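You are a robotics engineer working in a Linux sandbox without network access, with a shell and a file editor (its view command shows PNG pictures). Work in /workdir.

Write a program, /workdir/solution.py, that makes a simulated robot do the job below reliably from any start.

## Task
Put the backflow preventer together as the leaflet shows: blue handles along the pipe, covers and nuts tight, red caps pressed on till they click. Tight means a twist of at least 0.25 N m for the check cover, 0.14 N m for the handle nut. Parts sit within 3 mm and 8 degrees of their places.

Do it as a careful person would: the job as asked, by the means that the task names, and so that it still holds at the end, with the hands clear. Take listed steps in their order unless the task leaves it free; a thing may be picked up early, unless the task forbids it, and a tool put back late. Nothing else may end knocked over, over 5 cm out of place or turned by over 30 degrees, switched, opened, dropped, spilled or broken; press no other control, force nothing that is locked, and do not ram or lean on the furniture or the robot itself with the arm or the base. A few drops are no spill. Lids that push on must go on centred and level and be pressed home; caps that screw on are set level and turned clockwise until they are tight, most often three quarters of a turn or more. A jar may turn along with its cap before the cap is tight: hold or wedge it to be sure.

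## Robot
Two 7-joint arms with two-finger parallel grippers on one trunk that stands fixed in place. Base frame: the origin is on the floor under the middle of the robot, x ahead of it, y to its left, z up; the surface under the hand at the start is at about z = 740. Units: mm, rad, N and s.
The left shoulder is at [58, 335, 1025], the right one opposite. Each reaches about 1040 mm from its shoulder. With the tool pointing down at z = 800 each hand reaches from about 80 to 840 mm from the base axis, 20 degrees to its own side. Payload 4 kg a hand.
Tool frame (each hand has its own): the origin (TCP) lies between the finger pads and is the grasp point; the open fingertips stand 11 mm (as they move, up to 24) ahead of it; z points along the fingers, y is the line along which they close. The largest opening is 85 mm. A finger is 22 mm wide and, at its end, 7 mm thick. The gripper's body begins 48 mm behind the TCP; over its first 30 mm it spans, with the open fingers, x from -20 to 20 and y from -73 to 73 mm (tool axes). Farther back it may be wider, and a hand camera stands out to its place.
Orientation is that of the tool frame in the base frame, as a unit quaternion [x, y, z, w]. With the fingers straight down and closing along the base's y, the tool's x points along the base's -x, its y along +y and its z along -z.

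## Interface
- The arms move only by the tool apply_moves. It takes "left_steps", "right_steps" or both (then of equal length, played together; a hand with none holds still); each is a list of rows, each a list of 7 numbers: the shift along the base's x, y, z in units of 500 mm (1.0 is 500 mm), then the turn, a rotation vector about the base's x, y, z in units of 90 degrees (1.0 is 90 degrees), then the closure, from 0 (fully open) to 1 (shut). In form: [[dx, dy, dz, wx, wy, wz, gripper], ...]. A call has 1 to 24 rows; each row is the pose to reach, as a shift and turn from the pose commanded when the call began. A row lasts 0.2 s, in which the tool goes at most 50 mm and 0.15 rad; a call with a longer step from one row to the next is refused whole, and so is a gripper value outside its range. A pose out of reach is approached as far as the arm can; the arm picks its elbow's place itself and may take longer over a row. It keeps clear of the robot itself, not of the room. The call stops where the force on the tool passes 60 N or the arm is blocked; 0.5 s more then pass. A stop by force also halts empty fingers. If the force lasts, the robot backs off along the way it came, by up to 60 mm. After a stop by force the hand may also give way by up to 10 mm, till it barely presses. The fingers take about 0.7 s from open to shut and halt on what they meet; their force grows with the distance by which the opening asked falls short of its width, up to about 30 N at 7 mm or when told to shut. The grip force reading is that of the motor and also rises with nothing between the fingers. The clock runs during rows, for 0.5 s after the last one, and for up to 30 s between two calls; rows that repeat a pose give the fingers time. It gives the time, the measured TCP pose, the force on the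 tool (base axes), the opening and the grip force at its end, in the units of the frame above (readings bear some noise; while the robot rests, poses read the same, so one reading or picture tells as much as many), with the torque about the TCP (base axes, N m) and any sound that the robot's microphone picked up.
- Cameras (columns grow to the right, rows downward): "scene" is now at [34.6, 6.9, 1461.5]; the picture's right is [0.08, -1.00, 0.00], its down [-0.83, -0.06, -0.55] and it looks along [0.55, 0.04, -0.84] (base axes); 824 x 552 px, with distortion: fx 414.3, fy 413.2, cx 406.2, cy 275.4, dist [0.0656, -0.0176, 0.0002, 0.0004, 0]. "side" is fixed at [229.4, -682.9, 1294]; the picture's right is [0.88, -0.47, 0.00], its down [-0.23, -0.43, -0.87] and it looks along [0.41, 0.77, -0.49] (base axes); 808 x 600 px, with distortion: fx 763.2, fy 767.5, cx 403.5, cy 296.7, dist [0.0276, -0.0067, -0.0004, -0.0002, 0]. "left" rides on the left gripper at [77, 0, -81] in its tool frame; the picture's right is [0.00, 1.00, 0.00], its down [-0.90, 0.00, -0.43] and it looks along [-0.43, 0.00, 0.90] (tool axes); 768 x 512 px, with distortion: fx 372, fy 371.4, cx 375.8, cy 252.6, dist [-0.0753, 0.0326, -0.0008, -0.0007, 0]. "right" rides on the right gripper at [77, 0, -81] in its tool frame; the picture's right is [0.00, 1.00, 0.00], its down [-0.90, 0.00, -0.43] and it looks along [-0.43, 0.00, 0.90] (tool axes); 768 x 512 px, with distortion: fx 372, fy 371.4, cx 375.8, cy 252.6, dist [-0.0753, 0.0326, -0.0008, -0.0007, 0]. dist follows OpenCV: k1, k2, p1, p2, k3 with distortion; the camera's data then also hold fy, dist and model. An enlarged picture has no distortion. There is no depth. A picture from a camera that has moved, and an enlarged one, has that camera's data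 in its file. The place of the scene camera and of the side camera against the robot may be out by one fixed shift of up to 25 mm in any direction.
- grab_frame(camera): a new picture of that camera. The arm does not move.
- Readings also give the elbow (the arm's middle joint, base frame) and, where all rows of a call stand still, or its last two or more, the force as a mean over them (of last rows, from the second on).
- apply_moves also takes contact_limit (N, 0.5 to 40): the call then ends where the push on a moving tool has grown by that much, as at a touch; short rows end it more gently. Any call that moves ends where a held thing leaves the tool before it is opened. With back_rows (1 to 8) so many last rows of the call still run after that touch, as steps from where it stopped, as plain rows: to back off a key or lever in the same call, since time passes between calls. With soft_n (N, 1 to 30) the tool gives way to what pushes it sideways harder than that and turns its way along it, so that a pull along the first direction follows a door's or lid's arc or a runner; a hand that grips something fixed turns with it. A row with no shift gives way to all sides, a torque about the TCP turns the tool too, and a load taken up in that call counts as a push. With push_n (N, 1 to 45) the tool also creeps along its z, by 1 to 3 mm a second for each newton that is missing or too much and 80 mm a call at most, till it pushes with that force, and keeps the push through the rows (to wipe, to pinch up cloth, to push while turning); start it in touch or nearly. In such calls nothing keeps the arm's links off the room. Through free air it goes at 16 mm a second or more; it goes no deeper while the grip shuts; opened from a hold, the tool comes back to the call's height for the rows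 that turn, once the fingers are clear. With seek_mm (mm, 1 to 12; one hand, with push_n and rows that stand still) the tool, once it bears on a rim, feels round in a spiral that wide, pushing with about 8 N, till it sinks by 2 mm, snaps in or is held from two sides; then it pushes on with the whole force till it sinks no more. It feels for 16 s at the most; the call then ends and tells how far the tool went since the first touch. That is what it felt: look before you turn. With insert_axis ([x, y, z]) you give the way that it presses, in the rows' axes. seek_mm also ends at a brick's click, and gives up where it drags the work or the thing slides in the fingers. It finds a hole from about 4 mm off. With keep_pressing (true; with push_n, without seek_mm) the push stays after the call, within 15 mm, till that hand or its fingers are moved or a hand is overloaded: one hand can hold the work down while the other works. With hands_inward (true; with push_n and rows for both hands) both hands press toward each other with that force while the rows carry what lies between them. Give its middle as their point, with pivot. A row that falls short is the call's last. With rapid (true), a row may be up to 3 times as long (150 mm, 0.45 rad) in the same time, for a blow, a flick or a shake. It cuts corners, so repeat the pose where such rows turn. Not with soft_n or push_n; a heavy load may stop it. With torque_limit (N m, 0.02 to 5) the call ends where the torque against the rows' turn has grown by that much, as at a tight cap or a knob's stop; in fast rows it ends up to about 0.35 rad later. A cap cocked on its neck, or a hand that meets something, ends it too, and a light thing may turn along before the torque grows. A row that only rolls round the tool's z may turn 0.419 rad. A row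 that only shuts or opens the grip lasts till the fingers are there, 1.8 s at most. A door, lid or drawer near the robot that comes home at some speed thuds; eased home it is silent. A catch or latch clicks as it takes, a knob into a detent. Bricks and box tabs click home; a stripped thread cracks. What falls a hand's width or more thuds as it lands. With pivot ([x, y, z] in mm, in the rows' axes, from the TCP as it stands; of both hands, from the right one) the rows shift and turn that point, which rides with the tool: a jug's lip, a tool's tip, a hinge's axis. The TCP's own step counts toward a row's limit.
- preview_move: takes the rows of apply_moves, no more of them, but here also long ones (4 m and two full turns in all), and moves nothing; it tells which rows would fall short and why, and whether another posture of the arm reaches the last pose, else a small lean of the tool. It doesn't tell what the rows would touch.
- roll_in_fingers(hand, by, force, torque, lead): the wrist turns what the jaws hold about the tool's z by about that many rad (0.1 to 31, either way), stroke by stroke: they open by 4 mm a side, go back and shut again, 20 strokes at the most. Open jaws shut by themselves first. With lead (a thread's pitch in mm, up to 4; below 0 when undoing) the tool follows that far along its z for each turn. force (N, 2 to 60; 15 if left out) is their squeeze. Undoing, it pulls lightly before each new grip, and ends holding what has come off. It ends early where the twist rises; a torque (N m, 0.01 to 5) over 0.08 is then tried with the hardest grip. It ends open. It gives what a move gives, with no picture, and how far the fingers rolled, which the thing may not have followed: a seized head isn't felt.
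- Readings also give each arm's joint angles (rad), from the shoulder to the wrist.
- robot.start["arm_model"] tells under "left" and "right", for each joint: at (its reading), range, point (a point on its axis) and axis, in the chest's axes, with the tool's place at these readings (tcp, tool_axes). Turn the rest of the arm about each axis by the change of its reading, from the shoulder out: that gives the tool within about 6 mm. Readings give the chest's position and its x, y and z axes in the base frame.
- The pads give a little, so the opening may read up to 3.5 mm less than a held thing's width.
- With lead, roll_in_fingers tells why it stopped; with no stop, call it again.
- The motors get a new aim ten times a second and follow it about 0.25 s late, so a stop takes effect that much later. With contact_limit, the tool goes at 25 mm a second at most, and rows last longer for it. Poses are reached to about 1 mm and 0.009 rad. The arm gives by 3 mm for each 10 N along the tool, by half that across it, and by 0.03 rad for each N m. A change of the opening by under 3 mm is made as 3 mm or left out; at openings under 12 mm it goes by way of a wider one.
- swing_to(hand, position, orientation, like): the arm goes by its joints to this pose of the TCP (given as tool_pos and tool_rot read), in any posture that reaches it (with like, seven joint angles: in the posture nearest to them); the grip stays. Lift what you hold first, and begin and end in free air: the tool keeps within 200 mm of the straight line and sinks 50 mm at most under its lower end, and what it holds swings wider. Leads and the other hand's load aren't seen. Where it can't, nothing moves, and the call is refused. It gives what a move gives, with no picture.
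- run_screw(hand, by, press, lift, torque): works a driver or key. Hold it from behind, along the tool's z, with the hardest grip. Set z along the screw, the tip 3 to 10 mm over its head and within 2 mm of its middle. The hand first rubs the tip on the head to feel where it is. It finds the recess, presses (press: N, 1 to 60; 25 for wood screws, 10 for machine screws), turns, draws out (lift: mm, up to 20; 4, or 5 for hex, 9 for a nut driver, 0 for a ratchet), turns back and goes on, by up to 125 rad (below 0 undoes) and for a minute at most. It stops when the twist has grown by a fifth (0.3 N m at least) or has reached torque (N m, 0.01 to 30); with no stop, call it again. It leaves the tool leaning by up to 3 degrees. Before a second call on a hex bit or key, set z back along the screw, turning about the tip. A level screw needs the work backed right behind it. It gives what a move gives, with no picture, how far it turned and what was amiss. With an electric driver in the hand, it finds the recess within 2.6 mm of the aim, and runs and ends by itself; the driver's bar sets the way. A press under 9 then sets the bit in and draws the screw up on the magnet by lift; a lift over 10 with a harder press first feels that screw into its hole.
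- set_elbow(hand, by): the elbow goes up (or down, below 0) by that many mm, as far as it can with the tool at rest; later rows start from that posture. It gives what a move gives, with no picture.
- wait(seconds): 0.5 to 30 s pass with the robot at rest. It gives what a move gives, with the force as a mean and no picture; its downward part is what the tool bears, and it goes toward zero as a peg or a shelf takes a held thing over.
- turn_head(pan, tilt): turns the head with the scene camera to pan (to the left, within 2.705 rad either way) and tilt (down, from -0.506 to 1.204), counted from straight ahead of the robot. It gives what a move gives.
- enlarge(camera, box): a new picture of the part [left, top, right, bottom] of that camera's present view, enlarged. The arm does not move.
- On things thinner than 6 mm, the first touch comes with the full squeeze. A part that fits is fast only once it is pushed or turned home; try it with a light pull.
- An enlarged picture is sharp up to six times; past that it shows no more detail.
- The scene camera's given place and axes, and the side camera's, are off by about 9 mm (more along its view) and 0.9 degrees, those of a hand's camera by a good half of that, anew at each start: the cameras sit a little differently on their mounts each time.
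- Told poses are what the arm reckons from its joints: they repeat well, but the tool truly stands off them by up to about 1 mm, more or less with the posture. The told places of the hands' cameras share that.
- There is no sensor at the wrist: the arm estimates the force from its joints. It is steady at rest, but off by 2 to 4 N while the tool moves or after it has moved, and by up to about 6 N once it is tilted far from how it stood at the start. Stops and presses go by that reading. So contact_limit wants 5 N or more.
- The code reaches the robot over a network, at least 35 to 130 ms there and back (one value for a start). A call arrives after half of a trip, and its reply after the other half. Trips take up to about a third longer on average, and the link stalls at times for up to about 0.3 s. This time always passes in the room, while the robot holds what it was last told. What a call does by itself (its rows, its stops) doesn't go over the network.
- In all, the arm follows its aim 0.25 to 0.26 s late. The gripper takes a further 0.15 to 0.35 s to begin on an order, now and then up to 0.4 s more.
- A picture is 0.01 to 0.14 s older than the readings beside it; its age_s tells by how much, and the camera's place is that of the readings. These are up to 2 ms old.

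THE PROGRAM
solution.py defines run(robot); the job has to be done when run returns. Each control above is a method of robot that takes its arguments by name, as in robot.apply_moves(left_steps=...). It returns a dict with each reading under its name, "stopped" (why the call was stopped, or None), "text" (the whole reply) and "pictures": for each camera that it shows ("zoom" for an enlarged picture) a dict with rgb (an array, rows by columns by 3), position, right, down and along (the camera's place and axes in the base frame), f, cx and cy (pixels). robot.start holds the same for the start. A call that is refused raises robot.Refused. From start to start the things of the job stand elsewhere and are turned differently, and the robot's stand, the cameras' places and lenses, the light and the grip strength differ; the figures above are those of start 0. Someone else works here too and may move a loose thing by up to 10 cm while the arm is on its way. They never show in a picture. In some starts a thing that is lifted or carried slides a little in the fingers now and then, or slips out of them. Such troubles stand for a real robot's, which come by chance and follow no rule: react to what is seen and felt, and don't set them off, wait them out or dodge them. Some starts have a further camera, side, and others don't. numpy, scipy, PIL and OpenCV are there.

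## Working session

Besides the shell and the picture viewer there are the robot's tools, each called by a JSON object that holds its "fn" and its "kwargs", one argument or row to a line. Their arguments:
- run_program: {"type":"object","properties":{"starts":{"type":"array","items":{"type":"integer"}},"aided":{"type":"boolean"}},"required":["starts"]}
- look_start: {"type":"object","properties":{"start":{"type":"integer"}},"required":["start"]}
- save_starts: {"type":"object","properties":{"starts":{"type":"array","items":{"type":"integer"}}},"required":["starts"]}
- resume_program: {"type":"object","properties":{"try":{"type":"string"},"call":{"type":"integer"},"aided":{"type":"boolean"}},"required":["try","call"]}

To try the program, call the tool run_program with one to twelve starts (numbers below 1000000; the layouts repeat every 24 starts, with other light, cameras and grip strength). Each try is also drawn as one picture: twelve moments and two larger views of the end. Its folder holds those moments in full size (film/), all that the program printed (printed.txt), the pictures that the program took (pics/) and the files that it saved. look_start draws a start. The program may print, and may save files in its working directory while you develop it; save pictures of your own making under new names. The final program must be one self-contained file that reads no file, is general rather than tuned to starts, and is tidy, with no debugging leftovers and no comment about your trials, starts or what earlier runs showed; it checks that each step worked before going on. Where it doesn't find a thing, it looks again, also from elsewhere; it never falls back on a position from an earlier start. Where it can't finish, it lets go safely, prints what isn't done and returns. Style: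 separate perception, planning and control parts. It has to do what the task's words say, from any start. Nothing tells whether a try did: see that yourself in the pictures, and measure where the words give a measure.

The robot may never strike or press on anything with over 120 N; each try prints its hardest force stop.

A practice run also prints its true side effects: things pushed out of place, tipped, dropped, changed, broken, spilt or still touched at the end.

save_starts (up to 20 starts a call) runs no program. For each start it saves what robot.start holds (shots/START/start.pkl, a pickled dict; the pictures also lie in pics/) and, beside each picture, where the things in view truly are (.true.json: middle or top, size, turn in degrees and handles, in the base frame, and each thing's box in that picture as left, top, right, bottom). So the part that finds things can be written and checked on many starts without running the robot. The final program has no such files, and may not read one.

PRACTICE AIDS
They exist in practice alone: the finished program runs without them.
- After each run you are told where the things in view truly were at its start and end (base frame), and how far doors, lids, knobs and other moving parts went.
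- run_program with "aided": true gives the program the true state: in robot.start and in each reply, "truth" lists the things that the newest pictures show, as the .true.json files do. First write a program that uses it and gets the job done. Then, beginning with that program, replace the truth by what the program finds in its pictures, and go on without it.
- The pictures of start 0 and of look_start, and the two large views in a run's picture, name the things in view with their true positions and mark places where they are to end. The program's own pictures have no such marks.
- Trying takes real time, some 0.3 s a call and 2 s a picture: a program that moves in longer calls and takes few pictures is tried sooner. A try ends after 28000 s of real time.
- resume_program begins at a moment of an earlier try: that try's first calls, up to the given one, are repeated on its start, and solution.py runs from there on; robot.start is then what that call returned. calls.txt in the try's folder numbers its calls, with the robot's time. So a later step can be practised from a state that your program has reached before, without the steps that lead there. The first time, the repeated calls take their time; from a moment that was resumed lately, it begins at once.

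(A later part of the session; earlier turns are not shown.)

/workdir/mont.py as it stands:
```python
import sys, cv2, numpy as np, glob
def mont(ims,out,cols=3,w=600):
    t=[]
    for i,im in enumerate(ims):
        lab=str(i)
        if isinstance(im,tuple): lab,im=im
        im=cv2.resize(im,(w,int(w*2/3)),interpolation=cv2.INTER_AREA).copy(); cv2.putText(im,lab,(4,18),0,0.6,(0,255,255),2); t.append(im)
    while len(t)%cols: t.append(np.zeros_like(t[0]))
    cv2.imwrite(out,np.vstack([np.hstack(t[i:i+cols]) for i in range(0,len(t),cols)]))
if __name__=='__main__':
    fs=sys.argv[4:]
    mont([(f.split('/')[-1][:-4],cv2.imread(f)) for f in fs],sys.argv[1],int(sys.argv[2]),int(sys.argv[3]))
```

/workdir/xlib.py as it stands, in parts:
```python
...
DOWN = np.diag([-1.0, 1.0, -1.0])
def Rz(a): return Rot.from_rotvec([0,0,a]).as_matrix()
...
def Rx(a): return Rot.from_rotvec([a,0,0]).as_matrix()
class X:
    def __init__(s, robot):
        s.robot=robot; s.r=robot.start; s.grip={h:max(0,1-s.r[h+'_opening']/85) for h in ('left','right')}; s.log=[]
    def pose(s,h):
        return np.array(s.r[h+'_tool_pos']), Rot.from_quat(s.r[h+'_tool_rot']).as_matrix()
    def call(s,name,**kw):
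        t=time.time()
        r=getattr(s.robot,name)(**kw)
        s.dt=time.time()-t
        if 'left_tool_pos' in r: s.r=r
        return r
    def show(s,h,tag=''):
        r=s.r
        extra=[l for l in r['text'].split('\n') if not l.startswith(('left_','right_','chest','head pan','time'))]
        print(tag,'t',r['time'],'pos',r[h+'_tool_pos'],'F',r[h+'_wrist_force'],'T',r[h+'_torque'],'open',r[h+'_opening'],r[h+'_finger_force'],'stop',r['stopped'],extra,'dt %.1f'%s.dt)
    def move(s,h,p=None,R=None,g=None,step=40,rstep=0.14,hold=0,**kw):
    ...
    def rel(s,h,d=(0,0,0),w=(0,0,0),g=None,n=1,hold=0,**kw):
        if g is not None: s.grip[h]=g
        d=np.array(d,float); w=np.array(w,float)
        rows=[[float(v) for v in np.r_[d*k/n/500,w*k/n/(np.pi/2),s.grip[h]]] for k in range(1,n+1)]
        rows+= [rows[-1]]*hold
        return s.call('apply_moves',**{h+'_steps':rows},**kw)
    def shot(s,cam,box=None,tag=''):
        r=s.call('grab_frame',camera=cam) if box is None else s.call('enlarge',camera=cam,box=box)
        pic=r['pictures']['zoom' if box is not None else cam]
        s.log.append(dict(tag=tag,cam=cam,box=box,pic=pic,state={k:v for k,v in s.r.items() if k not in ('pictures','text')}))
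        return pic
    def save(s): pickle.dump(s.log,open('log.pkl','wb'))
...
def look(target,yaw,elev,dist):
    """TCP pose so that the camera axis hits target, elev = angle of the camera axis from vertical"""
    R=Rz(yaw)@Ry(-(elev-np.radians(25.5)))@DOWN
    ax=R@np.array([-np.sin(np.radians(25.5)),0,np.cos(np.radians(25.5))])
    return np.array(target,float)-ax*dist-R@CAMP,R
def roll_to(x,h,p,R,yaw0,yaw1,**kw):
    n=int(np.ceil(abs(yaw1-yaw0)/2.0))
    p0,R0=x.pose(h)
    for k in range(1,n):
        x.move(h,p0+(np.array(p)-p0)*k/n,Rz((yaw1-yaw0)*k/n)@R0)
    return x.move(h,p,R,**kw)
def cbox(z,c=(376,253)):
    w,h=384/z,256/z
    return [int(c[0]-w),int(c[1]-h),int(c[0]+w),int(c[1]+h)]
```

{"fn": "run_program", "kwargs": {
  "starts": [0]
}}

```text
start 0: the program ran to its end; ended at 129 s after 111 calls; force stops 0; side effects: none; picture: runs/006_start0/film.png
truly, at the start (base frame, mm): backflow preventer middle [610.0, 91.0, 785.0], turned -29.0 degrees; check seat middle [568.0, 498.0, 764.0], turned 109.0 degrees; check poppet middle [516.0, 315.0, 763.0], turned 71.0 degrees; check spring middle [434.0, 358.0, 756.0], turned 89.0 degrees; cover gasket middle [665.0, 330.0, 761.0], turned -90.0 degrees; tee handle middle [669.0, 538.0, 752.0], turned -149.0 degrees; check seat middle [595.0, -150.0, 765.0], turned -90.0 degrees; check poppet middle [595.0, -220.0, 776.0], turned -90.0 degrees; check spring middle [478.0, -208.0, 756.0], turned -13.0 degrees; cover gasket middle [665.0, -150.0, 761.0], turned -90.0 degrees; tee handle middle [810.0, -99.0, 752.0], turned 104.0 degrees; check cover middle [665.0, 405.0, 768.0], turned -90.0 degrees; handle nut middle [730.0, 480.0, 760.0], turned -90.0 degrees; test cock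 cap middle [738.0, 320.0, 757.0], turned -106.0 degrees; check cover middle [665.0, -225.0, 769.0], turned -90.0 degrees; handle nut middle [730.0, -300.0, 761.0], turned -90.0 degrees
truly, at the end (base frame, mm): backflow preventer middle [610.0, 91.0, 785.0], turned -29.0 degrees; check seat middle [568.0, 498.0, 764.0], turned 109.0 degrees; check poppet middle [516.0, 315.0, 763.0], turned 71.0 degrees; check spring middle [434.0, 358.0, 756.0], turned 89.0 degrees; cover gasket middle [665.0, 330.0, 761.0], turned -90.0 degrees; tee handle middle [669.0, 538.0, 752.0], turned -149.0 degrees; check seat middle [595.0, -150.0, 765.0], turned -90.0 degrees; check poppet middle [595.0, -220.0, 776.0], turned -90.0 degrees; check spring middle [478.0, -208.0, 756.0], turned -13.0 degrees; cover gasket middle [665.0, -150.0, 761.0], turned -90.0 degrees; tee handle middle [810.0, -99.0, 752.0], turned 104.0 degrees; check cover middle [665.0, 405.0, 768.0], turned -90.0 degrees; handle nut middle [730.0, 480.0, 760.0], turned -90.0 degrees; test cock cap middle [738.0, 320.0, 757.0], turned -106.0 degrees; check cover middle [665.0, -225.0, 769.0], turned -90.0 degrees; handle nut middle [730.0, -300.0, 761.0], turned -90.0 degrees
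0.23, -0.29, 0.06] open 59.1 0.2 stop None [] dt 1.4
0.5 t 107.1 pos [400.7, -60.7, 762.1] F [-1.0, -0.2, 1.4] T [-0.06, -0.12, -0.06] open 42.4 0.0 stop stopped in row 9 (right hand): the force on the tool changed by as much as was asked; the commanded pose now lies on the row's line, as far along as the tool got ["right joints allow a turn about the tool's z of: [3.491, -4.538]", "stopped in row 9 (right hand): the force on the tool changed by as much as was asked; the commanded pose now lies on the row's line, as far along as the tool got"] dt 1.6
 t 108.7 pos [400.7, -60.6, 762.1] F [-1.1, 0.0, 0.9] T [-0.06, -0.11, -0.05] open 42.4 0.1 stop None [] dt 1.3
0.65 t 113.4 pos [400.4, -59.4, 763.7] F [0.1, 1.6, 2.2] T [-0.46, 0.25, -0.08] open 29.2 0.1 stop stopped in row 8 (right hand): the force on the tool changed by as much as was asked; the commanded pose now lies on the row's line, as far along as the tool got ["right joints allow a turn about the tool's z of: [3.491, -4.538]", "stopped in row 8 (right hand): the force on the tool changed by as much as was asked; the commanded pose now lies on the row's line, as far along as the tool got"] dt 1.6
 t 114.9 pos [400.5, -59.3, 763.7] F [0.4, 1.7, 1.6] T [-0.44, 0.26, -0.08] open 29.2 0.0 stop None [] dt 1.3
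0.8 t 119.6 pos [399.9, -60.3, 764.3] F [-0.2, -0.6, 3.7] T [0.05, 0.07, 0.06] open 17.2 0.1 stop stopped in row 8 (right hand): the force on the tool changed by as much as was asked; the commanded pose now lies on the row's line, as far along as the tool got ["right joints allow a turn about the tool's z of: [3.491, -4.538]", "stopped in row 8 (right hand): the force on the tool changed by as much as was asked; the commanded pose now lies on the row's line, as far along as the tool got"] dt 1.5
 t 121.2 pos [399.9, -60.3, 764.3] F [-0.3, -0.5, 3.2] T [0.03, 0.05, 0.07] open 17.2 0.0 stop None [] dt 1.4
0.95 t 126.3 pos [400.2, -59.7, 764.1] F [1.3, 0.7, 1.7] T [-0.14, 0.37, 0.06] open 4.8 0.0 stop stopped in row 8 (right hand): the force on the tool changed by as much as was asked; the commanded pose now lies on the row's line, as far along as the tool got ["right joints allow a turn about the tool's z of: [3.491, -4.538]", "stopped in row 8 (right hand): the force on the tool changed by as much as was asked; the commanded pose now lies on the row's line, as far along as the tool got"] dt 1.5
 t 127.8 pos [400.3, -59.7, 764.2] F [1.5, 0.8, 1.0] T [-0.15, 0.35, 0.04] open 4.8 0.1 stop None [] dt 1.3
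```

```bash
cd /workdir; sed 's/"right joints allow[^"]*"//' runs/006_start0/printed.txt | cut -c1-330
```

```text
[400.3 -99.6 899.8] [0.578, 0.415, -0.019, 1.848, 0.012, 0.88, -0.463]
[30 20 40] 2 0 err [-0.4 -0.6 -0.4] [-0.3 -0.7  0.6] [0.998, 0.07, 0.0, 0.001] [0.58, -1.07, -0.28]
[  0   0 -20] 2 0 err [-0.6 -0.6  0.1] [-0.5 -0.6  0.1] [0.998, 0.07, 0.0, 0.001] [-0.3, 0.23, 1.98]
[ 0  0 -8] 2 0 err [-0.2 -0.4 -0.3] [-0.1 -0.3  0. ] [0.998, 0.07, 0.0, 0.001] [-0.25, 0.56, 1.66]
[ 0  0 -4] 2 0 err [-0.1 -0.5  0.2] [-0.2 -0.6  0.3] [0.997, 0.071, 0.0, 0.001] [-0.05, 0.77, 1.45]
[ 0  0 -4] 4 0 err [ 0.1 -0.4 -0.3] [ 0.  -0.4 -0.2] [0.998, 0.07, 0.0, 0.001] [-0.42, 1.19, 1.45]
[ 0  0 -2] 4 0 err [ 0.  -0.4 -0.4] [ 0.1 -0.4 -0.3] [0.998, 0.07, 0.0, 0.001] [-0.14, 1.54, 1.38]
[ 0  0 -2] 4 0 err [ 0.2 -0.3 -0.4] [ 0.3 -0.3 -0.2] [0.998, 0.07, 0.0, 0.001] [-0.73, 1.79, 2.57]
[-30  20  40] 2 0 err [ 0.1 -0.7  0.4] [ 0.  -0.6 -0.1] [0.998, 0.07, -0.001, 0.001] [0.59, 0.04, -0.57]
[  0   0 -20] 2 0 err [ 0.  -0.5 -0.4] [ 0.  -0.5  0.1] [0.998, 0.07, 0.0, 0.001] [-1.08, 0.3, 1.22]
[ 0  0 -8] 2 0 err [-0.2 -0.7 -0.4] [-0.2 -0.5  0. ] [0.998, 0.07, 0.0, 0.001] [0.15, 0.04, 2.33]
[ 0  0 -4] 2 0 err [ 0.2 -0.3 -0.2] [ 0.1 -0.4 -0.4] [0.998, 0.07, 0.0, 0.001] [0.24, -0.12, 2.9]
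[ 0  0 -4] 4 0 err [-0.1 -0.5 -0.4] [ 0.  -0.4 -0.3] [0.998, 0.07, 0.0, 0.001] [-0.24, 0.39, 2.99]
[ 0  0 -2] 4 0 err [-0.1 -0.4 -0.5] [-0.1 -0.4 -0.3] [0.998, 0.07, 0.0, 0.001] [0.28, -0.03, 2.41]
[ 0  0 -2] 4 0 err [-0.2 -0.5 -0.7] [-0.2 -0.5 -0.5] [0.998, 0.07, 0.0, 0.001] [-0.01, 0.12, 2.89]
[30 20 40] 2 0 err [-0.5 -0.6 -0.2] [-0.5 -0.6 -0.1] [0.998, 0.07, 0.0, 0.001] [0.62, -0.14, 0.97]
[  0   0 -20] 2 0 err [-0.5 -0.5  0.3] [-0.5 -0.4  0.7] [0.998, 0.07, 0.0, 0.001] [2.13, 0.75, 1.38]
[ 0  0 -8] 2 0 err [-0.2 -0.4  0.3] [-0.2 -0.5  0.4] [0.998, 0.07, 0.0, 0.001] [0.5, 2.08, 1.33]
[ 0  0 -4] 2 0 err [-0.2 -0.3 -0.5] [-0.1 -0.2 -0.2] [0.998, 0.07, 0.0, 0.001] [0.81, 0.5, 1.22]
[ 0  0 -4] 4 0 err [-0.2 -0.2  0.3] [-0.1 -0.2  0.5] [0.998, 0.07, 0.0, 0.001] [0.55, 0.28, 1.49]
[ 0  0 -2] 4 0 err [ 0.  -0.2  0.2] [ 0.1 -0.1  0.4] [0.998, 0.07, 0.0, 0.001] [0.13, -0.12, 2.34]
[ 0  0 -2] 4 0 err [-0.1 -0.3  0. ] [ 0.  -0.2  0.2] [0.998, 0.07, 0.0, 0.001] [0.44, 0.14, 1.93]
lateral
[0.4 0.  0. ] 1 0 err [-0.4 -0.2  0.2] [-0.4 -0.2  0.2] [0.998, 0.07, 0.0, 0.001] [0.43, 0.13, 1.93]
[0.4 0.  0. ] 1 0 err [0.2 0.2 0.2] [0.1 0.2 0.1] [0.998, 0.07, 0.0, 0.001] [-0.2, 0.27, 1.55]
[0.4 0.  0. ] 1 0 err [-0.3  0.2  0.1] [-0.3  0.2  0.1] [0.998, 0.07, 0.0, 0.001] [-0.17, 0.26, 1.56]
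[0.4 0.  0. ] 1 0 err [-0.7  0.1  0.1] [-0.7  0.2  0.1] [0.998, 0.07, 0.0, 0.001] [-0.16, 0.25, 1.56]
[0.4 0.  0. ] 1 0 err [ 0.2 -0.2  0.2] [ 0.1 -0.2  0.2] [0.998, 0.07, 0.0, 0.001] [-0.39, 0.44, 1.67]
[0.4 0.  0. ] 1 0 err [-0.3 -0.2  0.2] [-0.3 -0.2  0.2] [0.998, 0.07, 0.0, 0.001] [-0.39, 0.44, 1.67]
[0.  0.4 0. ] 1 0 err [-0.3 -0.6  0.2] [-0.3 -0.6  0.2] [0.998, 0.07, 0.0, 0.001] [-0.38, 0.45, 1.71]
[0.  0.4 0. ] 1 0 err [-0.3 -1.   0.2] [-0.3 -1.   0.2] [0.998, 0.07, 0.0, 0.001] [-0.38, 0.45, 1.69]
[0.  0.4 0. ] 1 0 err [-0.3 -0.1  0.3] [-0.2 -0.2  0.2] [0.998, 0.07, 0.0, 0.001] [-0.22, -0.2, 1.45]
[0.  0.4 0. ] 1 0 err [-0.2 -0.6  0.2] [-0.2 -0.6  0.2] [0.998, 0.07, 0.0, 0.001] [-0.23, -0.21, 1.46]
[0.  0.4 0. ] 1 0 err [-0.2 -1.   0.2] [-0.2 -1.   0.2] [0.998, 0.07, 0.0, 0.001] [-0.22, -0.23, 1.44]
[0.  0.4 0. ] 1 0 err [-0.5 -0.3  0.3] [-0.5 -0.4  0.3] [0.998, 0.07, 0.0, 0.001] [-0.24, -0.34, 1.66]
[ 0.  -0.4 -1.5] 2 0 err [-0.5  0.  -0.4] [-0.4  0.  -0.3] [0.998, 0.07, 0.0, 0.001] [-0.06, 0.0, 1.22]
[ 0.  -0.4 -1.5] 2 0 err [-0.2 -0.8  0.4] [-0.2 -0.7  0.4] [0.998, 0.07, 0.0, 0.001] [0.35, 0.6, 0.83]
[ 0.  -0.4 -1.5] 2 0 err [-0.4 -0.4 -0.3] [-0.3 -0.3 -0.2] [0.998, 0.07, 0.0, 0.001] [0.2, 0.64, 1.46]
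[ 0.  -0.4 -1.5] 2 0 err [-0.2 -0.9  0.4] [-0.2 -0.8  0.4] [0.998, 0.07, 0.0, 0.001] [0.07, 0.09, 2.05]
[ 0.  -0.4 -1.5] 2 0 err [-0.2 -0.5 -0.1] [-0.2 -0.4  0. ] [0.998, 0.07, 0.0, 0.001] [0.06, 0.54, 2.47]
[ 0.  -0.4 -1.5] 2 0 err [ 0.  -0.1  0.5] [ 0.  -0.   0.7] [0.998, 0.07, 0.0, 0.001] [-0.03, 0.4, 2.26]
touch
0 t 94.1 pos [400.0, -60.7, 750.9] F [-1.5, 0.4, -0.2] T [-0.15, -0.14, -0.07] open 85.2 0.6 stop stopped in row 14 (right hand): the force on the tool changed by as much as was asked; the commanded pose now lies on the row's line, as far along as the tool got [, "stopped in row 14 (right hand): the force on the tool changed by 
 t 95.6 pos [400.0, -60.7, 750.9] F [-1.5, 0.4, -0.4] T [-0.13, -0.13, -0.06] open 85.2 0.0 stop None [] dt 1.3
0.3 t 100.7 pos [399.4, -59.7, 759.1] F [-1.5, 0.3, 1.7] T [-0.24, -0.29, 0.06] open 59.1 0.1 stop stopped in row 10 (right hand): the force on the tool changed by as much as was asked; the commanded pose now lies on the row's line, as far along as the tool got [, "stopped in row 10 (right hand): the force on the tool changed by
 t 102.2 pos [399.5, -59.5, 759.0] F [-1.6, 0.7, 1.2] T [-0.23, -0.29, 0.06] open 59.1 0.2 stop None [] dt 1.4
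0.5 t 107.1 pos [400.7, -60.7, 762.1] F [-1.0, -0.2, 1.4] T [-0.06, -0.12, -0.06] open 42.4 0.0 stop stopped in row 9 (right hand): the force on the tool changed by as much as was asked; the commanded pose now lies on the row's line, as far along as the tool got [, "stopped in row 9 (right hand): the force on the tool changed by
 t 108.7 pos [400.7, -60.6, 762.1] F [-1.1, 0.0, 0.9] T [-0.06, -0.11, -0.05] open 42.4 0.1 stop None [] dt 1.3
0.65 t 113.4 pos [400.4, -59.4, 763.7] F [0.1, 1.6, 2.2] T [-0.46, 0.25, -0.08] open 29.2 0.1 stop stopped in row 8 (right hand): the force on the tool changed by as much as was asked; the commanded pose now lies on the row's line, as far along as the tool got [, "stopped in row 8 (right hand): the force on the tool changed by a
 t 114.9 pos [400.5, -59.3, 763.7] F [0.4, 1.7, 1.6] T [-0.44, 0.26, -0.08] open 29.2 0.0 stop None [] dt 1.3
0.8 t 119.6 pos [399.9, -60.3, 764.3] F [-0.2, -0.6, 3.7] T [0.05, 0.07, 0.06] open 17.2 0.1 stop stopped in row 8 (right hand): the force on the tool changed by as much as was asked; the commanded pose now lies on the row's line, as far along as the tool got [, "stopped in row 8 (right hand): the force on the tool changed by as
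 t 121.2 pos [399.9, -60.3, 764.3] F [-0.3, -0.5, 3.2] T [0.03, 0.05, 0.07] open 17.2 0.0 stop None [] dt 1.4
0.95 t 126.3 pos [400.2, -59.7, 764.1] F [1.3, 0.7, 1.7] T [-0.14, 0.37, 0.06] open 4.8 0.0 stop stopped in row 8 (right hand): the force on the tool changed by as much as was asked; the commanded pose now lies on the row's line, as far along as the tool got [, "stopped in row 8 (right hand): the force on the tool changed by as 
 t 127.8 pos [400.3, -59.7, 764.2] F [1.5, 0.8, 1.0] T [-0.15, 0.35, 0.04] open 4.8 0.1 stop None [] dt 1.3
```

```bash
cd /workdir; python3 - <<'EOF'
s=open('xlib.py').read()
s=s.replace("""        print(tag,'t',r['time']""","""        extra=[l[:230] for l in extra if 'joints allow' not in l and l!=r['stopped']]
        say(tag,'t',r['time']""").replace("'stop',r['stopped'],extra","'stop',(r['stopped'] or '')[:90],extra")
s=s.replace("class X:","def say(*a): print(*a,file=open('say.txt','a'))\nclass X:")
open('xlib.py','w').write(s)
EOF
cat > e4.py <<'EOF'
def views(x,h,t,lst,tag,y0,z=3.5):
    for yaw,el,d in lst:
        p,R=look(t,yaw,np.radians(el),d)
        roll_to(x,h,p,R,y0,yaw,hold=2); y0=yaw; x.show(h,str(p)); x.shot(h,cbox(z),tag=tag)
    return y0
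def run(robot):
    x=X(robot); h='left'
    key=round(robot.start['left_tool_pos'][0])
    if key==485:
        yaw=np.radians(-28.5)-np.pi/2
        x.move('right',[450,-350,1000],DOWN)
        x.move(h,[608.5,91.2,900],Rz(yaw)@DOWN,g=0.15,hold=2); x.shot(h,tag='over'); x.show(h)
        x.move(h,[608.5,91.2,825],step=5,contact_limit=8); x.show(h)
        x.rel(h,g=1,hold=3); x.show(h); x.shot(h,tag='grip')
        x.rel(h,[0,0,15],n=5); x.call('wait',seconds=1); x.show(h,'lifted'); x.shot('scene',[315, 160, 460, 300])
        p,R=x.pose(h)
        x.move(h,[450,60,p[2]],Rz(np.radians(-61.5))@R,step=15,rstep=0.07); x.show(h,'moved')
        x.rel(h,[0,0,-15],n=5); x.show(h); x.rel(h,g=0.15,hold=3); x.rel(h,[0,0,100],n=3); x.shot(h)
        y0=views(x,h,[738,320,757],[(-3,25,190),(-2,40,190),(-1,55,200)],'cap',-3.1)
        y0=views(x,h,[669,538,752],[(-1,25,190),(-0.3,50,190),(-3,15,200)],'handle',y0)
        x.move(h,[450,150,1000],Rz(-1.57)@DOWN,g=0); x.move('right',[450,-100,950],Rz(-1.57)@DOWN)
        for g in (0,0.8):
            x.rel(h,g=g,hold=3); x.shot('side',tag='hand'); x.shot('scene',tag='hand')
    elif key==468:
        y0=views(x,h,[674,603,749],[(0.5,40,190),(1.3,50,200),(2.2,30,190),(3.2,20,200),(4.7,40,200)],'handle',0)
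    elif key==427:
        y0=views(x,h,[673,228,749],[(0,50,190),(-1,50,200),(-2,40,190),(-3.2,25,200)],'cap',0)
    elif key==439:
        y0=views(x,h,[603,140,750],[(0,50,190),(-1,50,200),(-2,50,190),(-3.2,25,200)],'poppet',0)
        y0=views(x,h,[587,455,747],[(-3,25,190),(-1.5,30,200),(-0.2,40,190)],'spring',y0)
    x.save()
EOF
cat xlib.py e4.py > solution.py
```

```text
(no output)
```

{"fn": "run_program", "kwargs": {
  "starts": [0,4,19,16]
}}

```text
start 0: the program ran to its end; ended at 38 s after 36 calls; force stops 0; side effects: none; picture: runs/007_start0/film.png
truly, at the start (base frame, mm): backflow preventer middle [610.0, 91.0, 785.0], turned -29.0 degrees; check seat middle [568.0, 498.0, 764.0], turned 109.0 degrees; check poppet middle [516.0, 315.0, 763.0], turned 71.0 degrees; check spring middle [434.0, 358.0, 756.0], turned 89.0 degrees; cover gasket middle [665.0, 330.0, 761.0], turned -90.0 degrees; tee handle middle [669.0, 538.0, 752.0], turned -149.0 degrees; check seat middle [595.0, -150.0, 765.0], turned -90.0 degrees; check poppet middle [595.0, -220.0, 776.0], turned -90.0 degrees; check spring middle [478.0, -208.0, 756.0], turned -13.0 degrees; cover gasket middle [665.0, -150.0, 761.0], turned -90.0 degrees; tee handle middle [810.0, -99.0, 752.0], turned 104.0 degrees; check cover middle [665.0, 405.0, 768.0], turned -90.0 degrees; handle nut middle [730.0, 480.0, 760.0], turned -90.0 degrees; test cock cap middle [738.0, 320.0, 757.0], turned -106.0 degrees; check cover middle [665.0, -225.0, 769.0], turned -90.0 degrees; handle nut middle [730.0, -300.0, 761.0], turned -90.0 degrees
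truly, at the end (base frame, mm): backflow preventer middle [610.0, 91.0, 785.0], turned -29.0 degrees; check seat middle [568.0, 498.0, 764.0], turned 109.0 degrees; check poppet middle [516.0, 315.0, 763.0], turned 71.0 degrees; check spring middle [434.0, 358.0, 756.0], turned 89.0 degrees; cover gasket middle [665.0, 330.0, 761.0], turned -90.0 degrees; tee handle middle [669.0, 538.0, 752.0], turned -149.0 degrees; check seat middle [595.0, -150.0, 765.0], turned -90.0 degrees; check poppet middle [595.0, -220.0, 776.0], turned -90.0 degrees; check spring middle [478.0, -208.0, 756.0], turned -13.0 degrees; cover gasket middle [665.0, -150.0, 761.0], turned -90.0 degrees; tee handle middle [810.0, -99.0, 752.0], turned 104.0 degrees; check cover middle [665.0, 405.0, 768.0], turned -90.0 degrees; handle nut middle [730.0, 480.0, 760.0], turned -90.0 degrees; test cock cap middle [738.0, 320.0, 757.0], turned -106.0 degrees; check cover middle [665.0, -225.0, 769.0], turned -90.0 degrees; handle nut middle [730.0, -300.0, 761.0], turned -90.0 degrees

start 4: the program ran to its end; ended at 11 s after 10 calls; force stops 0; side effects: none; picture: runs/007_start4/film.png
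truly, at the start (base frame, mm): backflow preventer middle [635.0, 207.0, 785.0], turned 4.0 degrees; check seat middle [519.0, 423.0, 764.0], turned 44.0 degrees; check poppet middle [457.0, 382.0, 763.0], turned -54.0 degrees; check spring middle [498.0, 317.0, 747.0], turned -5.0 degrees; cover gasket middle [615.0, 380.0, 761.0], turned -90.0 degrees; tee handle middle [674.0, 603.0, 749.0], turned 1.0 degrees; check seat middle [545.0, -100.0, 765.0], turned -90.0 degrees; check poppet middle [530.0, -7.0, 750.0], turned 48.0 degrees; check spring middle [463.0, -143.0, 756.0], turned 121.0 degrees; cover gasket middle [615.0, -100.0, 761.0], turned -90.0 degrees; tee handle middle [682.0, -128.0, 755.0], turned 129.0 degrees; check cover middle [625.0, 483.0, 768.0], turned -160.0 degrees; handle nut middle [680.0, 530.0, 760.0], turned -90.0 degrees; test cock cap middle [709.0, 444.0, 757.0], turned -110.0 degrees; check cover middle [598.0, -210.0, 769.0], turned 29.0 degrees; handle nut middle [680.0, -250.0, 761.0], turned -90.0 degrees
truly, at the end (base frame, mm): backflow preventer middle [635.0, 207.0, 785.0], turned 4.0 degrees; check seat middle [519.0, 423.0, 764.0], turned 44.0 degrees; check poppet middle [457.0, 382.0, 763.0], turned -54.0 degrees; check spring middle [498.0, 317.0, 747.0], turned -5.0 degrees; cover gasket middle [615.0, 380.0, 761.0], turned -90.0 degrees; tee handle middle [674.0, 603.0, 749.0], turned 1.0 degrees; check seat middle [545.0, -100.0, 765.0], turned -90.0 degrees; check poppet middle [530.0, -7.0, 750.0], turned 48.0 degrees; check spring middle [463.0, -143.0, 756.0], turned 121.0 degrees; cover gasket middle [615.0, -100.0, 761.0], turned -90.0 degrees; tee handle middle [682.0, -128.0, 755.0], turned 129.0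 degrees; check cover middle [625.0, 483.0, 768.0], turned -160.0 degrees; handle nut middle [680.0, 530.0, 760.0], turned -90.0 degrees; test cock cap middle [709.0, 444.0, 757.0], turned -110.0 degrees; check cover middle [598.0, -210.0, 769.0], turned 29.0 degrees; handle nut middle [680.0, -250.0, 761.0], turned -90.0 degrees

start 19: the program ran to its end; ended at 8 s after 8 calls; force stops 0; side effects: none; picture: runs/007_start19/film.png
truly, at the start (base frame, mm): backflow preventer middle [591.0, 38.0, 785.0], turned -71.0 degrees; check seat middle [423.0, 235.0, 755.0], turned -10.0 degrees; check poppet middle [570.0, 429.0, 772.0], turned 8.0 degrees; check spring middle [487.0, 437.0, 756.0], turned -115.0 degrees; cover gasket middle [615.0, 280.0, 761.0], turned -90.0 degrees; tee handle middle [615.0, 430.0, 754.0], turned -90.0 degrees; check seat middle [545.0, -200.0, 765.0], turned -90.0 degrees; check poppet middle [545.0, -270.0, 776.0], turned -90.0 degrees; check spring middle [516.0, -379.0, 766.0], turned -53.0 degrees; cover gasket middle [615.0, -200.0, 761.0], turned -90.0 degrees; tee handle middle [753.0, -288.0, 755.0], turned -47.0 degrees; check cover middle [615.0, 355.0, 768.0], turned -90.0 degrees; handle nut middle [680.0, 430.0, 760.0], turned -90.0 degrees; test cock cap middle [673.0, 228.0, 749.0], turned -175.0 degrees; check cover middle [615.0, -275.0, 769.0], turned -90.0 degrees; handle nut middle [680.0, -350.0, 761.0], turned -90.0 degrees
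truly, at the end (base frame, mm): backflow preventer middle [591.0, 38.0, 785.0], turned -71.0 degrees; check seat middle [423.0, 235.0, 755.0], turned -10.0 degrees; check poppet middle [570.0, 429.0, 772.0], turned 8.0 degrees; check spring middle [487.0, 437.0, 756.0], turned -115.0 degrees; cover gasket middle [615.0, 280.0, 761.0], turned -90.0 degrees; tee handle middle [615.0, 430.0, 754.0], turned -90.0 degrees; check seat middle [545.0, -200.0, 765.0], turned -90.0 degrees; check poppet middle [545.0, -270.0, 776.0], turned -90.0 degrees; check spring middle [516.0, -379.0, 766.0], turned -53.0 degrees; cover gasket middle [615.0, -200.0, 761.0], turned -90.0 degrees; tee handle middle [753.0, -288.0, 755.0], turned -47.0 degrees; check cover middle [615.0, 355.0, 768.0], turned -90.0 degrees; handle nut middle [680.0, 430.0, 760.0], turned -90.0 degrees; test cock cap middle [673.0, 228.0, 749.0], turned -175.0 degrees; check cover middle [615.0, -275.0, 769.0], turned -90.0 degrees; handle nut middle [680.0, -350.0, 761.0], turned -90.0 degrees

start 16: the program ran to its end; ended at 12 s after 14 calls; force stops 0; side effects: none; picture: runs/007_start16/film.png
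truly, at the start (base frame, mm): backflow preventer middle [670.0, -11.0, 785.0], turned 155.0 degrees; check seat middle [409.0, 224.0, 755.0], turned -106.0 degrees; check poppet middle [603.0, 140.0, 750.0], turned -18.0 degrees; check spring middle [587.0, 455.0, 747.0], turned 7.0 degrees; cover gasket middle [665.0, 230.0, 761.0], turned -90.0 degrees; tee handle middle [730.0, 235.0, 754.0], turned 108.0 degrees; check seat middle [603.0, -221.0, 765.0], turned -32.0 degrees; check poppet middle [595.0, -320.0, 776.0], turned -90.0 degrees; check spring middle [536.0, -407.0, 756.0], turned 176.0 degrees; cover gasket middle [665.0, -250.0, 761.0], turned -90.0 degrees; tee handle middle [791.0, -417.0, 755.0], turned 0.0 degrees; check cover middle [665.0, 305.0, 768.0], turned -90.0 degrees; handle nut middle [730.0, 380.0, 760.0], turned -90.0 degrees; test cock cap middle [720.0, 442.0, 748.0], turned 32.0 degrees; check cover middle [665.0, -325.0, 769.0], turned -90.0 degrees; handle nut middle [730.0, -400.0, 761.0], turned -90.0 degrees
truly, at the end (base frame, mm): backflow preventer middle [670.0, -11.0, 785.0], turned 155.0 degrees; check seat middle [409.0, 224.0, 755.0], turned -106.0 degrees; check poppet middle [603.0, 140.0, 750.0], turned -18.0 degrees; check spring middle [587.0, 455.0, 747.0], turned 7.0 degrees; cover gasket middle [665.0, 230.0, 761.0], turned -90.0 degrees; tee handle middle [730.0, 235.0, 754.0], turned 108.0 degrees; check seat middle [603.0, -221.0, 765.0], turned -32.0 degrees; check poppet middle [595.0, -320.0, 776.0], turned -90.0 degrees; check spring middle [536.0, -407.0, 756.0], turned 176.0 degrees; cover gasket middle [665.0, -250.0, 761.0], turned -90.0 degrees; tee handle middle [791.0, -417.0, 755.0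], turned 0.0 degrees; check cover middle [665.0, 305.0, 768.0], turned -90.0 degrees; handle nut middle [730.0, 380.0, 760.0], turned -90.0 degrees; test cock cap middle [720.0, 442.0, 748.0], turned 32.0 degrees; check cover middle [665.0, -325.0, 769.0], turned -90.0 degrees; handle nut middle [730.0, -400.0, 761.0], turned -90.0 degrees
```

```bash
cd /workdir; ls -l --time-style=full-iso runs/*/log.pkl; head -8 runs/007*/say.txt | cut -c1-250; grep -h reach runs/00[7-9]*/say.txt runs/010*/say.txt| cut -c1-300; python3 - <<'EOF'
import pickle,glob
from mont import mont
ims=[]
for f in sorted(glob.glob('runs/*/log.pkl'))[2:]:
    L=pickle.load(open(f,'rb'))
    ims+=[(f[5:8]+':'+str(i),l['pic']['rgb'][...,::-1]) for i,l in enumerate(L) if l['tag'] in('cap','handle','poppet','spring')]
mont(ims,'tmp/a.png',4,450)
EOF
```

```text
-rw-r--r-- 1 agent agent 59050462 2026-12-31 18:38:50.807373635 +0000 runs/005_start0/log.pkl
-rw-r--r-- 1 agent agent  7088076 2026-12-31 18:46:13.020348277 +0000 runs/006_start0/log.pkl
-rw-r--r-- 1 agent agent 17633118 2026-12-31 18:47:46.395399239 +0000 runs/007_start0/log.pkl
-rw-r--r-- 1 agent agent  8269112 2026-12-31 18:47:28.783398397 +0000 runs/007_start16/log.pkl
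-rw-r--r-- 1 agent agent  4725188 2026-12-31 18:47:22.821066728 +0000 runs/007_start19/log.pkl
-rw-r--r-- 1 agent agent  5906401 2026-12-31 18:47:24.155398176 +0000 runs/007_start4/log.pkl
==> runs/007_start0/say.txt <==
 t 4.4 pos [552.0, 160.4, 979.7] F [-2.7, 1.3, -0.6] T [-0.36, -0.59, 0.13] open 72.4 0.0 stop  ['left hand out of reach, approached as far as the arm can: row 9 (row 9: joint 6, 7 at its end (1 is at the shoulder); short by 14.0 mm and 0.122 rad)'] 
 t 10.2 pos [580.4, 121.8, 893.1] F [-0.1, 1.2, 0.4] T [-0.21, -0.08, 0.1] open 72.4 0.1 stop  ['left hand out of reach, approached as far as the arm can: row 5 (row 5: joint 6, 7 at its end (1 is at the shoulder); short by 5.0 mm and 0.0 rad)'] dt 1
 t 12.4 pos [580.3, 121.6, 892.8] F [0.2, 1.2, 0.3] T [-0.22, -0.04, 0.1] open 0.0 16.2 stop  [] dt 1.3
lifted t 15.6 pos [579.4, 121.7, 908.0] F [-1.0, 0.4, -1.8] T [-0.08, -0.27, 0.06] open 0.0 15.7 stop  [] dt 1.3
moved t 16.5 pos [578.2, 122.0, 908.1] F [-0.7, 0.4, -1.0] T [-0.11, -0.24, 0.08] open 0.0 15.9 stop  ['left hand out of reach, approached as far as the arm can: row 1 (row 1: joint 6, 7 at its end (1 is at the shoulder); short by 7.0 mm and 0.07 rad
 t 18.1 pos [578.4, 121.6, 893.1] F [-1.8, 1.1, 0.5] T [-0.25, -0.33, 0.08] open 0.0 16.5 stop  [] dt 1.1
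[741.97 320.57 847.53] t 22.2 pos [576.1, 121.0, 936.8] F [1.2, -0.1, 0.6] T [-0.05, 0.16, 0.05] open 72.8 0.1 stop  ['left hand out of reach, approached as far as the arm can: row 1 (row 1: joint 6, 7 at its end (1 is at the shoulder); short by 20.0
[749.36 344.83 843.41] t 23.1 pos [576.1, 121.0, 936.7] F [1.2, -0.1, 0.6] T [-0.05, 0.16, 0.06] open 72.8 0.0 stop  ['left hand out of reach, approached as far as the arm can: row 1 (row 1: joint 6, 7 at its end (1 is at the shoulder); short by 37.0

==> runs/007_start16/say.txt <==
[561.11 140.   830.35] t 2.4 pos [560.9, 139.4, 830.1] F [0.3, 1.3, -1.3] T [-0.12, -0.18, -0.23] open 85.1 0.0 stop  [] dt 1.5
[576.23 181.7  836.78] t 5.2 pos [576.5, 182.3, 837.7] F [-0.9, 1.4, 0.0] T [-0.08, -0.27, 0.15] open 85.1 0.1 stop  [] dt 1.7
[620.43 178.09 830.35] t 7.0 pos [579.7, 181.5, 836.0] F [0.4, 0.7, 0.2] T [-0.01, -0.27, -0.06] open 85.1 0.1 stop  ['left hand out of reach, approached as far as the arm can: row 2 (row 2: joint 7 at its end (1 is at the shoulder); short by 7.0 mm 
[611.22 139.52 849.59] t 7.8 pos [579.8, 181.6, 836.3] F [0.4, 0.4, 0.2] T [0.02, -0.25, -0.08] open 85.1 0.1 stop  ['left hand out of reach, approached as far as the arm can: row 1 (row 1: joint 7 at its end (1 is at the shoulder); short by 3.0 mm a
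[590.97 455.57 837.53] t 8.7 pos [579.8, 181.6, 836.2] F [0.4, 0.6, 0.0] T [-0.04, -0.25, -0.06] open 85.1 0.0 stop  ['left hand out of reach, approached as far as the arm can: row 1 (row 1: joint 7 at its end (1 is at the shoulder); short by 20.0 mm
[585.81 471.84 845.5 ] t 9.5 pos [580.0, 182.9, 836.6] F [0.7, 1.8, 0.8] T [0.0, -0.2, -0.17] open 85.1 0.1 stop  ['left hand out of reach, approached as far as the arm can: row 1 (row 1: joint 7 at its end (1 is at the shoulder); short by 35.0 mm an
[560.24 460.42 833.41] t 11.9 pos [570.1, 317.4, 833.5] F [0.5, 0.4, 0.2] T [0.0, -0.27, 0.18] open 85.1 0.0 stop stopped in row 5 (left hand): the arm was blocked (forearm on something outside); the comm ['the left forearm leant on something, up to 

==> runs/007_start19/say.txt <==
[631.11 228.   829.35] t 2.9 pos [630.7, 228.3, 829.2] F [0.0, 1.6, 1.2] T [-0.25, 0.01, 0.05] open 85.1 0.0 stop  [] dt 1.9
[646.23 269.7  835.78] t 6.1 pos [644.3, 263.5, 834.9] F [1.2, 2.2, -0.4] T [-0.53, 0.2, 0.0] open 85.1 0.0 stop  ['left hand out of reach, approached as far as the arm can: row 8 (row 8: joint 7 at its end (1 is at the shoulder); short by 7.0 mm and
[684.36 252.83 835.41] t 7.1 pos [644.4, 263.1, 835.0] F [1.1, 2.1, -0.5] T [-0.52, 0.19, 0.03] open 85.1 0.2 stop  ['left hand out of reach, approached as far as the arm can: row 1 (row 1: joint 7 at its end (1 is at the shoulder); short by 5.0 mm a
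[681.22 227.52 848.59] t 8.0 pos [644.3, 263.1, 834.9] F [1.1, 2.2, -0.5] T [-0.53, 0.2, 0.03] open 85.1 0.2 stop  ['left hand out of reach, approached as far as the arm can: row 1 (row 1: joint 7 at its end (1 is at the shoulder); short by 3.0 mm an

==> runs/007_start4/say.txt <==
[650.04 589.91 835.41] t 2.6 pos [650.3, 589.5, 835.3] F [1.2, -0.4, -0.3] T [0.04, 0.08, 0.08] open 85.1 0.0 stop  [] dt 1.7
[660.74 555.25 835.78] t 4.5 pos [657.1, 568.0, 835.4] F [-0.3, -0.3, -1.1] T [0.07, -0.03, -0.12] open 85.1 0.1 stop  ['left hand out of reach, approached as far as the arm can: row 5 (row 5: joint 7 at its end (1 is at the shoulder); short by 7.0 m
[680.99 593.39 838.84] t 5.3 pos [657.1, 568.1, 835.4] F [0.0, -0.4, -1.3] T [0.09, 0.0, -0.1] open 85.1 0.1 stop  ['left hand out of reach, approached as far as the arm can: row 1 (row 1: joint 7 at its end (1 is at the shoulder); short by 4.0 mm an
[673.52 602.97 848.93] t 6.1 pos [656.2, 568.3, 835.5] F [-0.2, 0.1, -1.4] T [0.02, 0.01, 0.02] open 85.1 0.1 stop  ['left hand out of reach, approached as far as the arm can: row 1 (row 1: joint 7 at its end (1 is at the shoulder); short by 3.0 mm a
[674.42 636.73 843.07] t 11.2 pos [673.9, 636.6, 843.0] F [0.7, 1.7, -0.8] T [-0.25, -0.09, -0.08] open 85.1 0.1 stop  [] dt 3.1
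 t 4.4 pos [552.0, 160.4, 979.7] F [-2.7, 1.3, -0.6] T [-0.36, -0.59, 0.13] open 72.4 0.0 stop  ['left hand out of reach, approached as far as the arm can: row 9 (row 9: joint 6, 7 at its end (1 is at the shoulder); short by 14.0 mm and 0.122 rad)'] dt 0.7
 t 10.2 pos [580.4, 121.8, 893.1] F [-0.1, 1.2, 0.4] T [-0.21, -0.08, 0.1] open 72.4 0.1 stop  ['left hand out of reach, approached as far as the arm can: row 5 (row 5: joint 6, 7 at its end (1 is at the shoulder); short by 5.0 mm and 0.0 rad)'] dt 1.5
moved t 16.5 pos [578.2, 122.0, 908.1] F [-0.7, 0.4, -1.0] T [-0.11, -0.24, 0.08] open 0.0 15.9 stop  ['left hand out of reach, approached as far as the arm can: row 1 (row 1: joint 6, 7 at its end (1 is at the shoulder); short by 7.0 mm and 0.07 rad)'] dt 0.6
[741.97 320.57 847.53] t 22.2 pos [576.1, 121.0, 936.8] F [1.2, -0.1, 0.6] T [-0.05, 0.16, 0.05] open 72.8 0.1 stop  ['left hand out of reach, approached as far as the arm can: row 1 (row 1: joint 6, 7 at its end (1 is at the shoulder); short by 20.0 mm and 0.14 rad)'] dt 0.6
[749.36 344.83 843.41] t 23.1 pos [576.1, 121.0, 936.7] F [1.2, -0.1, 0.6] T [-0.05, 0.16, 0.06] open 72.8 0.0 stop  ['left hand out of reach, approached as far as the arm can: row 1 (row 1: joint 6, 7 at its end (1 is at the shoulder); short by 37.0 mm and 0.122 rad)'] dt 0.5
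[707.24 367.9  839.13] t 24.0 pos [580.2, 131.0, 932.3] F [1.1, 1.5, 0.6] T [-0.22, 0.16, 0.11] open 72.8 0.1 stop  ['left hand out of reach, approached as far as the arm can: row 1 (row 1: joint 6, 7 at its end (1 is at the shoulder); short by 25.0 mm and 0.035 rad)'] dt 0.5
[666.83 541.37 842.53] t 24.9 pos [581.5, 141.6, 930.3] F [0.2, -0.4, 0.7] T [0.03, -0.04, 0.13] open 72.8 0.0 stop  ['left hand out of reach, approached as far as the arm can: row 1 (row 1: joint 6, 7 at its end (1 is at the shoulder); short by 29.0 mm and 0.0 rad)'] dt 0.6
[659.91 536.7  851.51] t 29.9 pos [629.1, 550.8, 831.9] F [0.0, 0.0, -1.0] T [-0.19, -0.37, -0.03] open 72.8 0.1 stop  ['left hand out of reach, approached as far as the arm can: row 1 (row 1: joint 7 at its end (1 is at the shoulder); short by 2.0 mm and 0.14 rad)'] dt 0.6
[620.43 178.09 830.35] t 7.0 pos [579.7, 181.5, 836.0] F [0.4, 0.7, 0.2] T [-0.01, -0.27, -0.06] open 85.1 0.1 stop  ['left hand out of reach, approached as far as the arm can: row 2 (row 2: joint 7 at its end (1 is at the shoulder); short by 7.0 mm and 0.157 rad)'] dt 1.0
[611.22 139.52 849.59] t 7.8 pos [579.8, 181.6, 836.3] F [0.4, 0.4, 0.2] T [0.02, -0.25, -0.08] open 85.1 0.1 stop  ['left hand out of reach, approached as far as the arm can: row 1 (row 1: joint 7 at its end (1 is at the shoulder); short by 3.0 mm and 0.14 rad)'] dt 0.5
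[590.97 455.57 837.53] t 8.7 pos [579.8, 181.6, 836.2] F [0.4, 0.6, 0.0] T [-0.04, -0.25, -0.06] open 85.1 0.0 stop  ['left hand out of reach, approached as far as the arm can: row 1 (row 1: joint 7 at its end (1 is at the shoulder); short by 20.0 mm and 0.14 rad)'] dt 0.6
[585.81 471.84 845.5 ] t 9.5 pos [580.0, 182.9, 836.6] F [0.7, 1.8, 0.8] T [0.0, -0.2, -0.17] open 85.1 0.1 stop  ['left hand out of reach, approached as far as the arm can: row 1 (row 1: joint 7 at its end (1 is at the shoulder); short by 35.0 mm and 0.07 rad)'] dt 0.5
[646.23 269.7  835.78] t 6.1 pos [644.3, 263.5, 834.9] F [1.2, 2.2, -0.4] T [-0.53, 0.2, 0.0] open 85.1 0.0 stop  ['left hand out of reach, approached as far as the arm can: row 8 (row 8: joint 7 at its end (1 is at the shoulder); short by 7.0 mm and 0.157 rad)'] dt 2.1
[684.36 252.83 835.41] t 7.1 pos [644.4, 263.1, 835.0] F [1.1, 2.1, -0.5] T [-0.52, 0.19, 0.03] open 85.1 0.2 stop  ['left hand out of reach, approached as far as the arm can: row 1 (row 1: joint 7 at its end (1 is at the shoulder); short by 5.0 mm and 0.122 rad)'] dt 0.6
[681.22 227.52 848.59] t 8.0 pos [644.3, 263.1, 834.9] F [1.1, 2.2, -0.5] T [-0.53, 0.2, 0.03] open 85.1 0.2 stop  ['left hand out of reach, approached as far as the arm can: row 1 (row 1: joint 7 at its end (1 is at the shoulder); short by 3.0 mm and 0.14 rad)'] dt 0.6
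[660.74 555.25 835.78] t 4.5 pos [657.1, 568.0, 835.4] F [-0.3, -0.3, -1.1] T [0.07, -0.03, -0.12] open 85.1 0.1 stop  ['left hand out of reach, approached as far as the arm can: row 5 (row 5: joint 7 at its end (1 is at the shoulder); short by 7.0 mm and 0.157 rad)'] dt 1.2
[680.99 593.39 838.84] t 5.3 pos [657.1, 568.1, 835.4] F [0.0, -0.4, -1.3] T [0.09, 0.0, -0.1] open 85.1 0.1 stop  ['left hand out of reach, approached as far as the arm can: row 1 (row 1: joint 7 at its end (1 is at the shoulder); short by 4.0 mm and 0.14 rad)'] dt 0.6
[673.52 602.97 848.93] t 6.1 pos [656.2, 568.3, 835.5] F [-0.2, 0.1, -1.4] T [0.02, 0.01, 0.02] open 85.1 0.1 stop  ['left hand out of reach, approached as far as the arm can: row 1 (row 1: joint 7 at its end (1 is at the shoulder); short by 3.0 mm and 0.14 rad)'] dt 0.6grep: runs/010*/say.txt: No such file or directory
```

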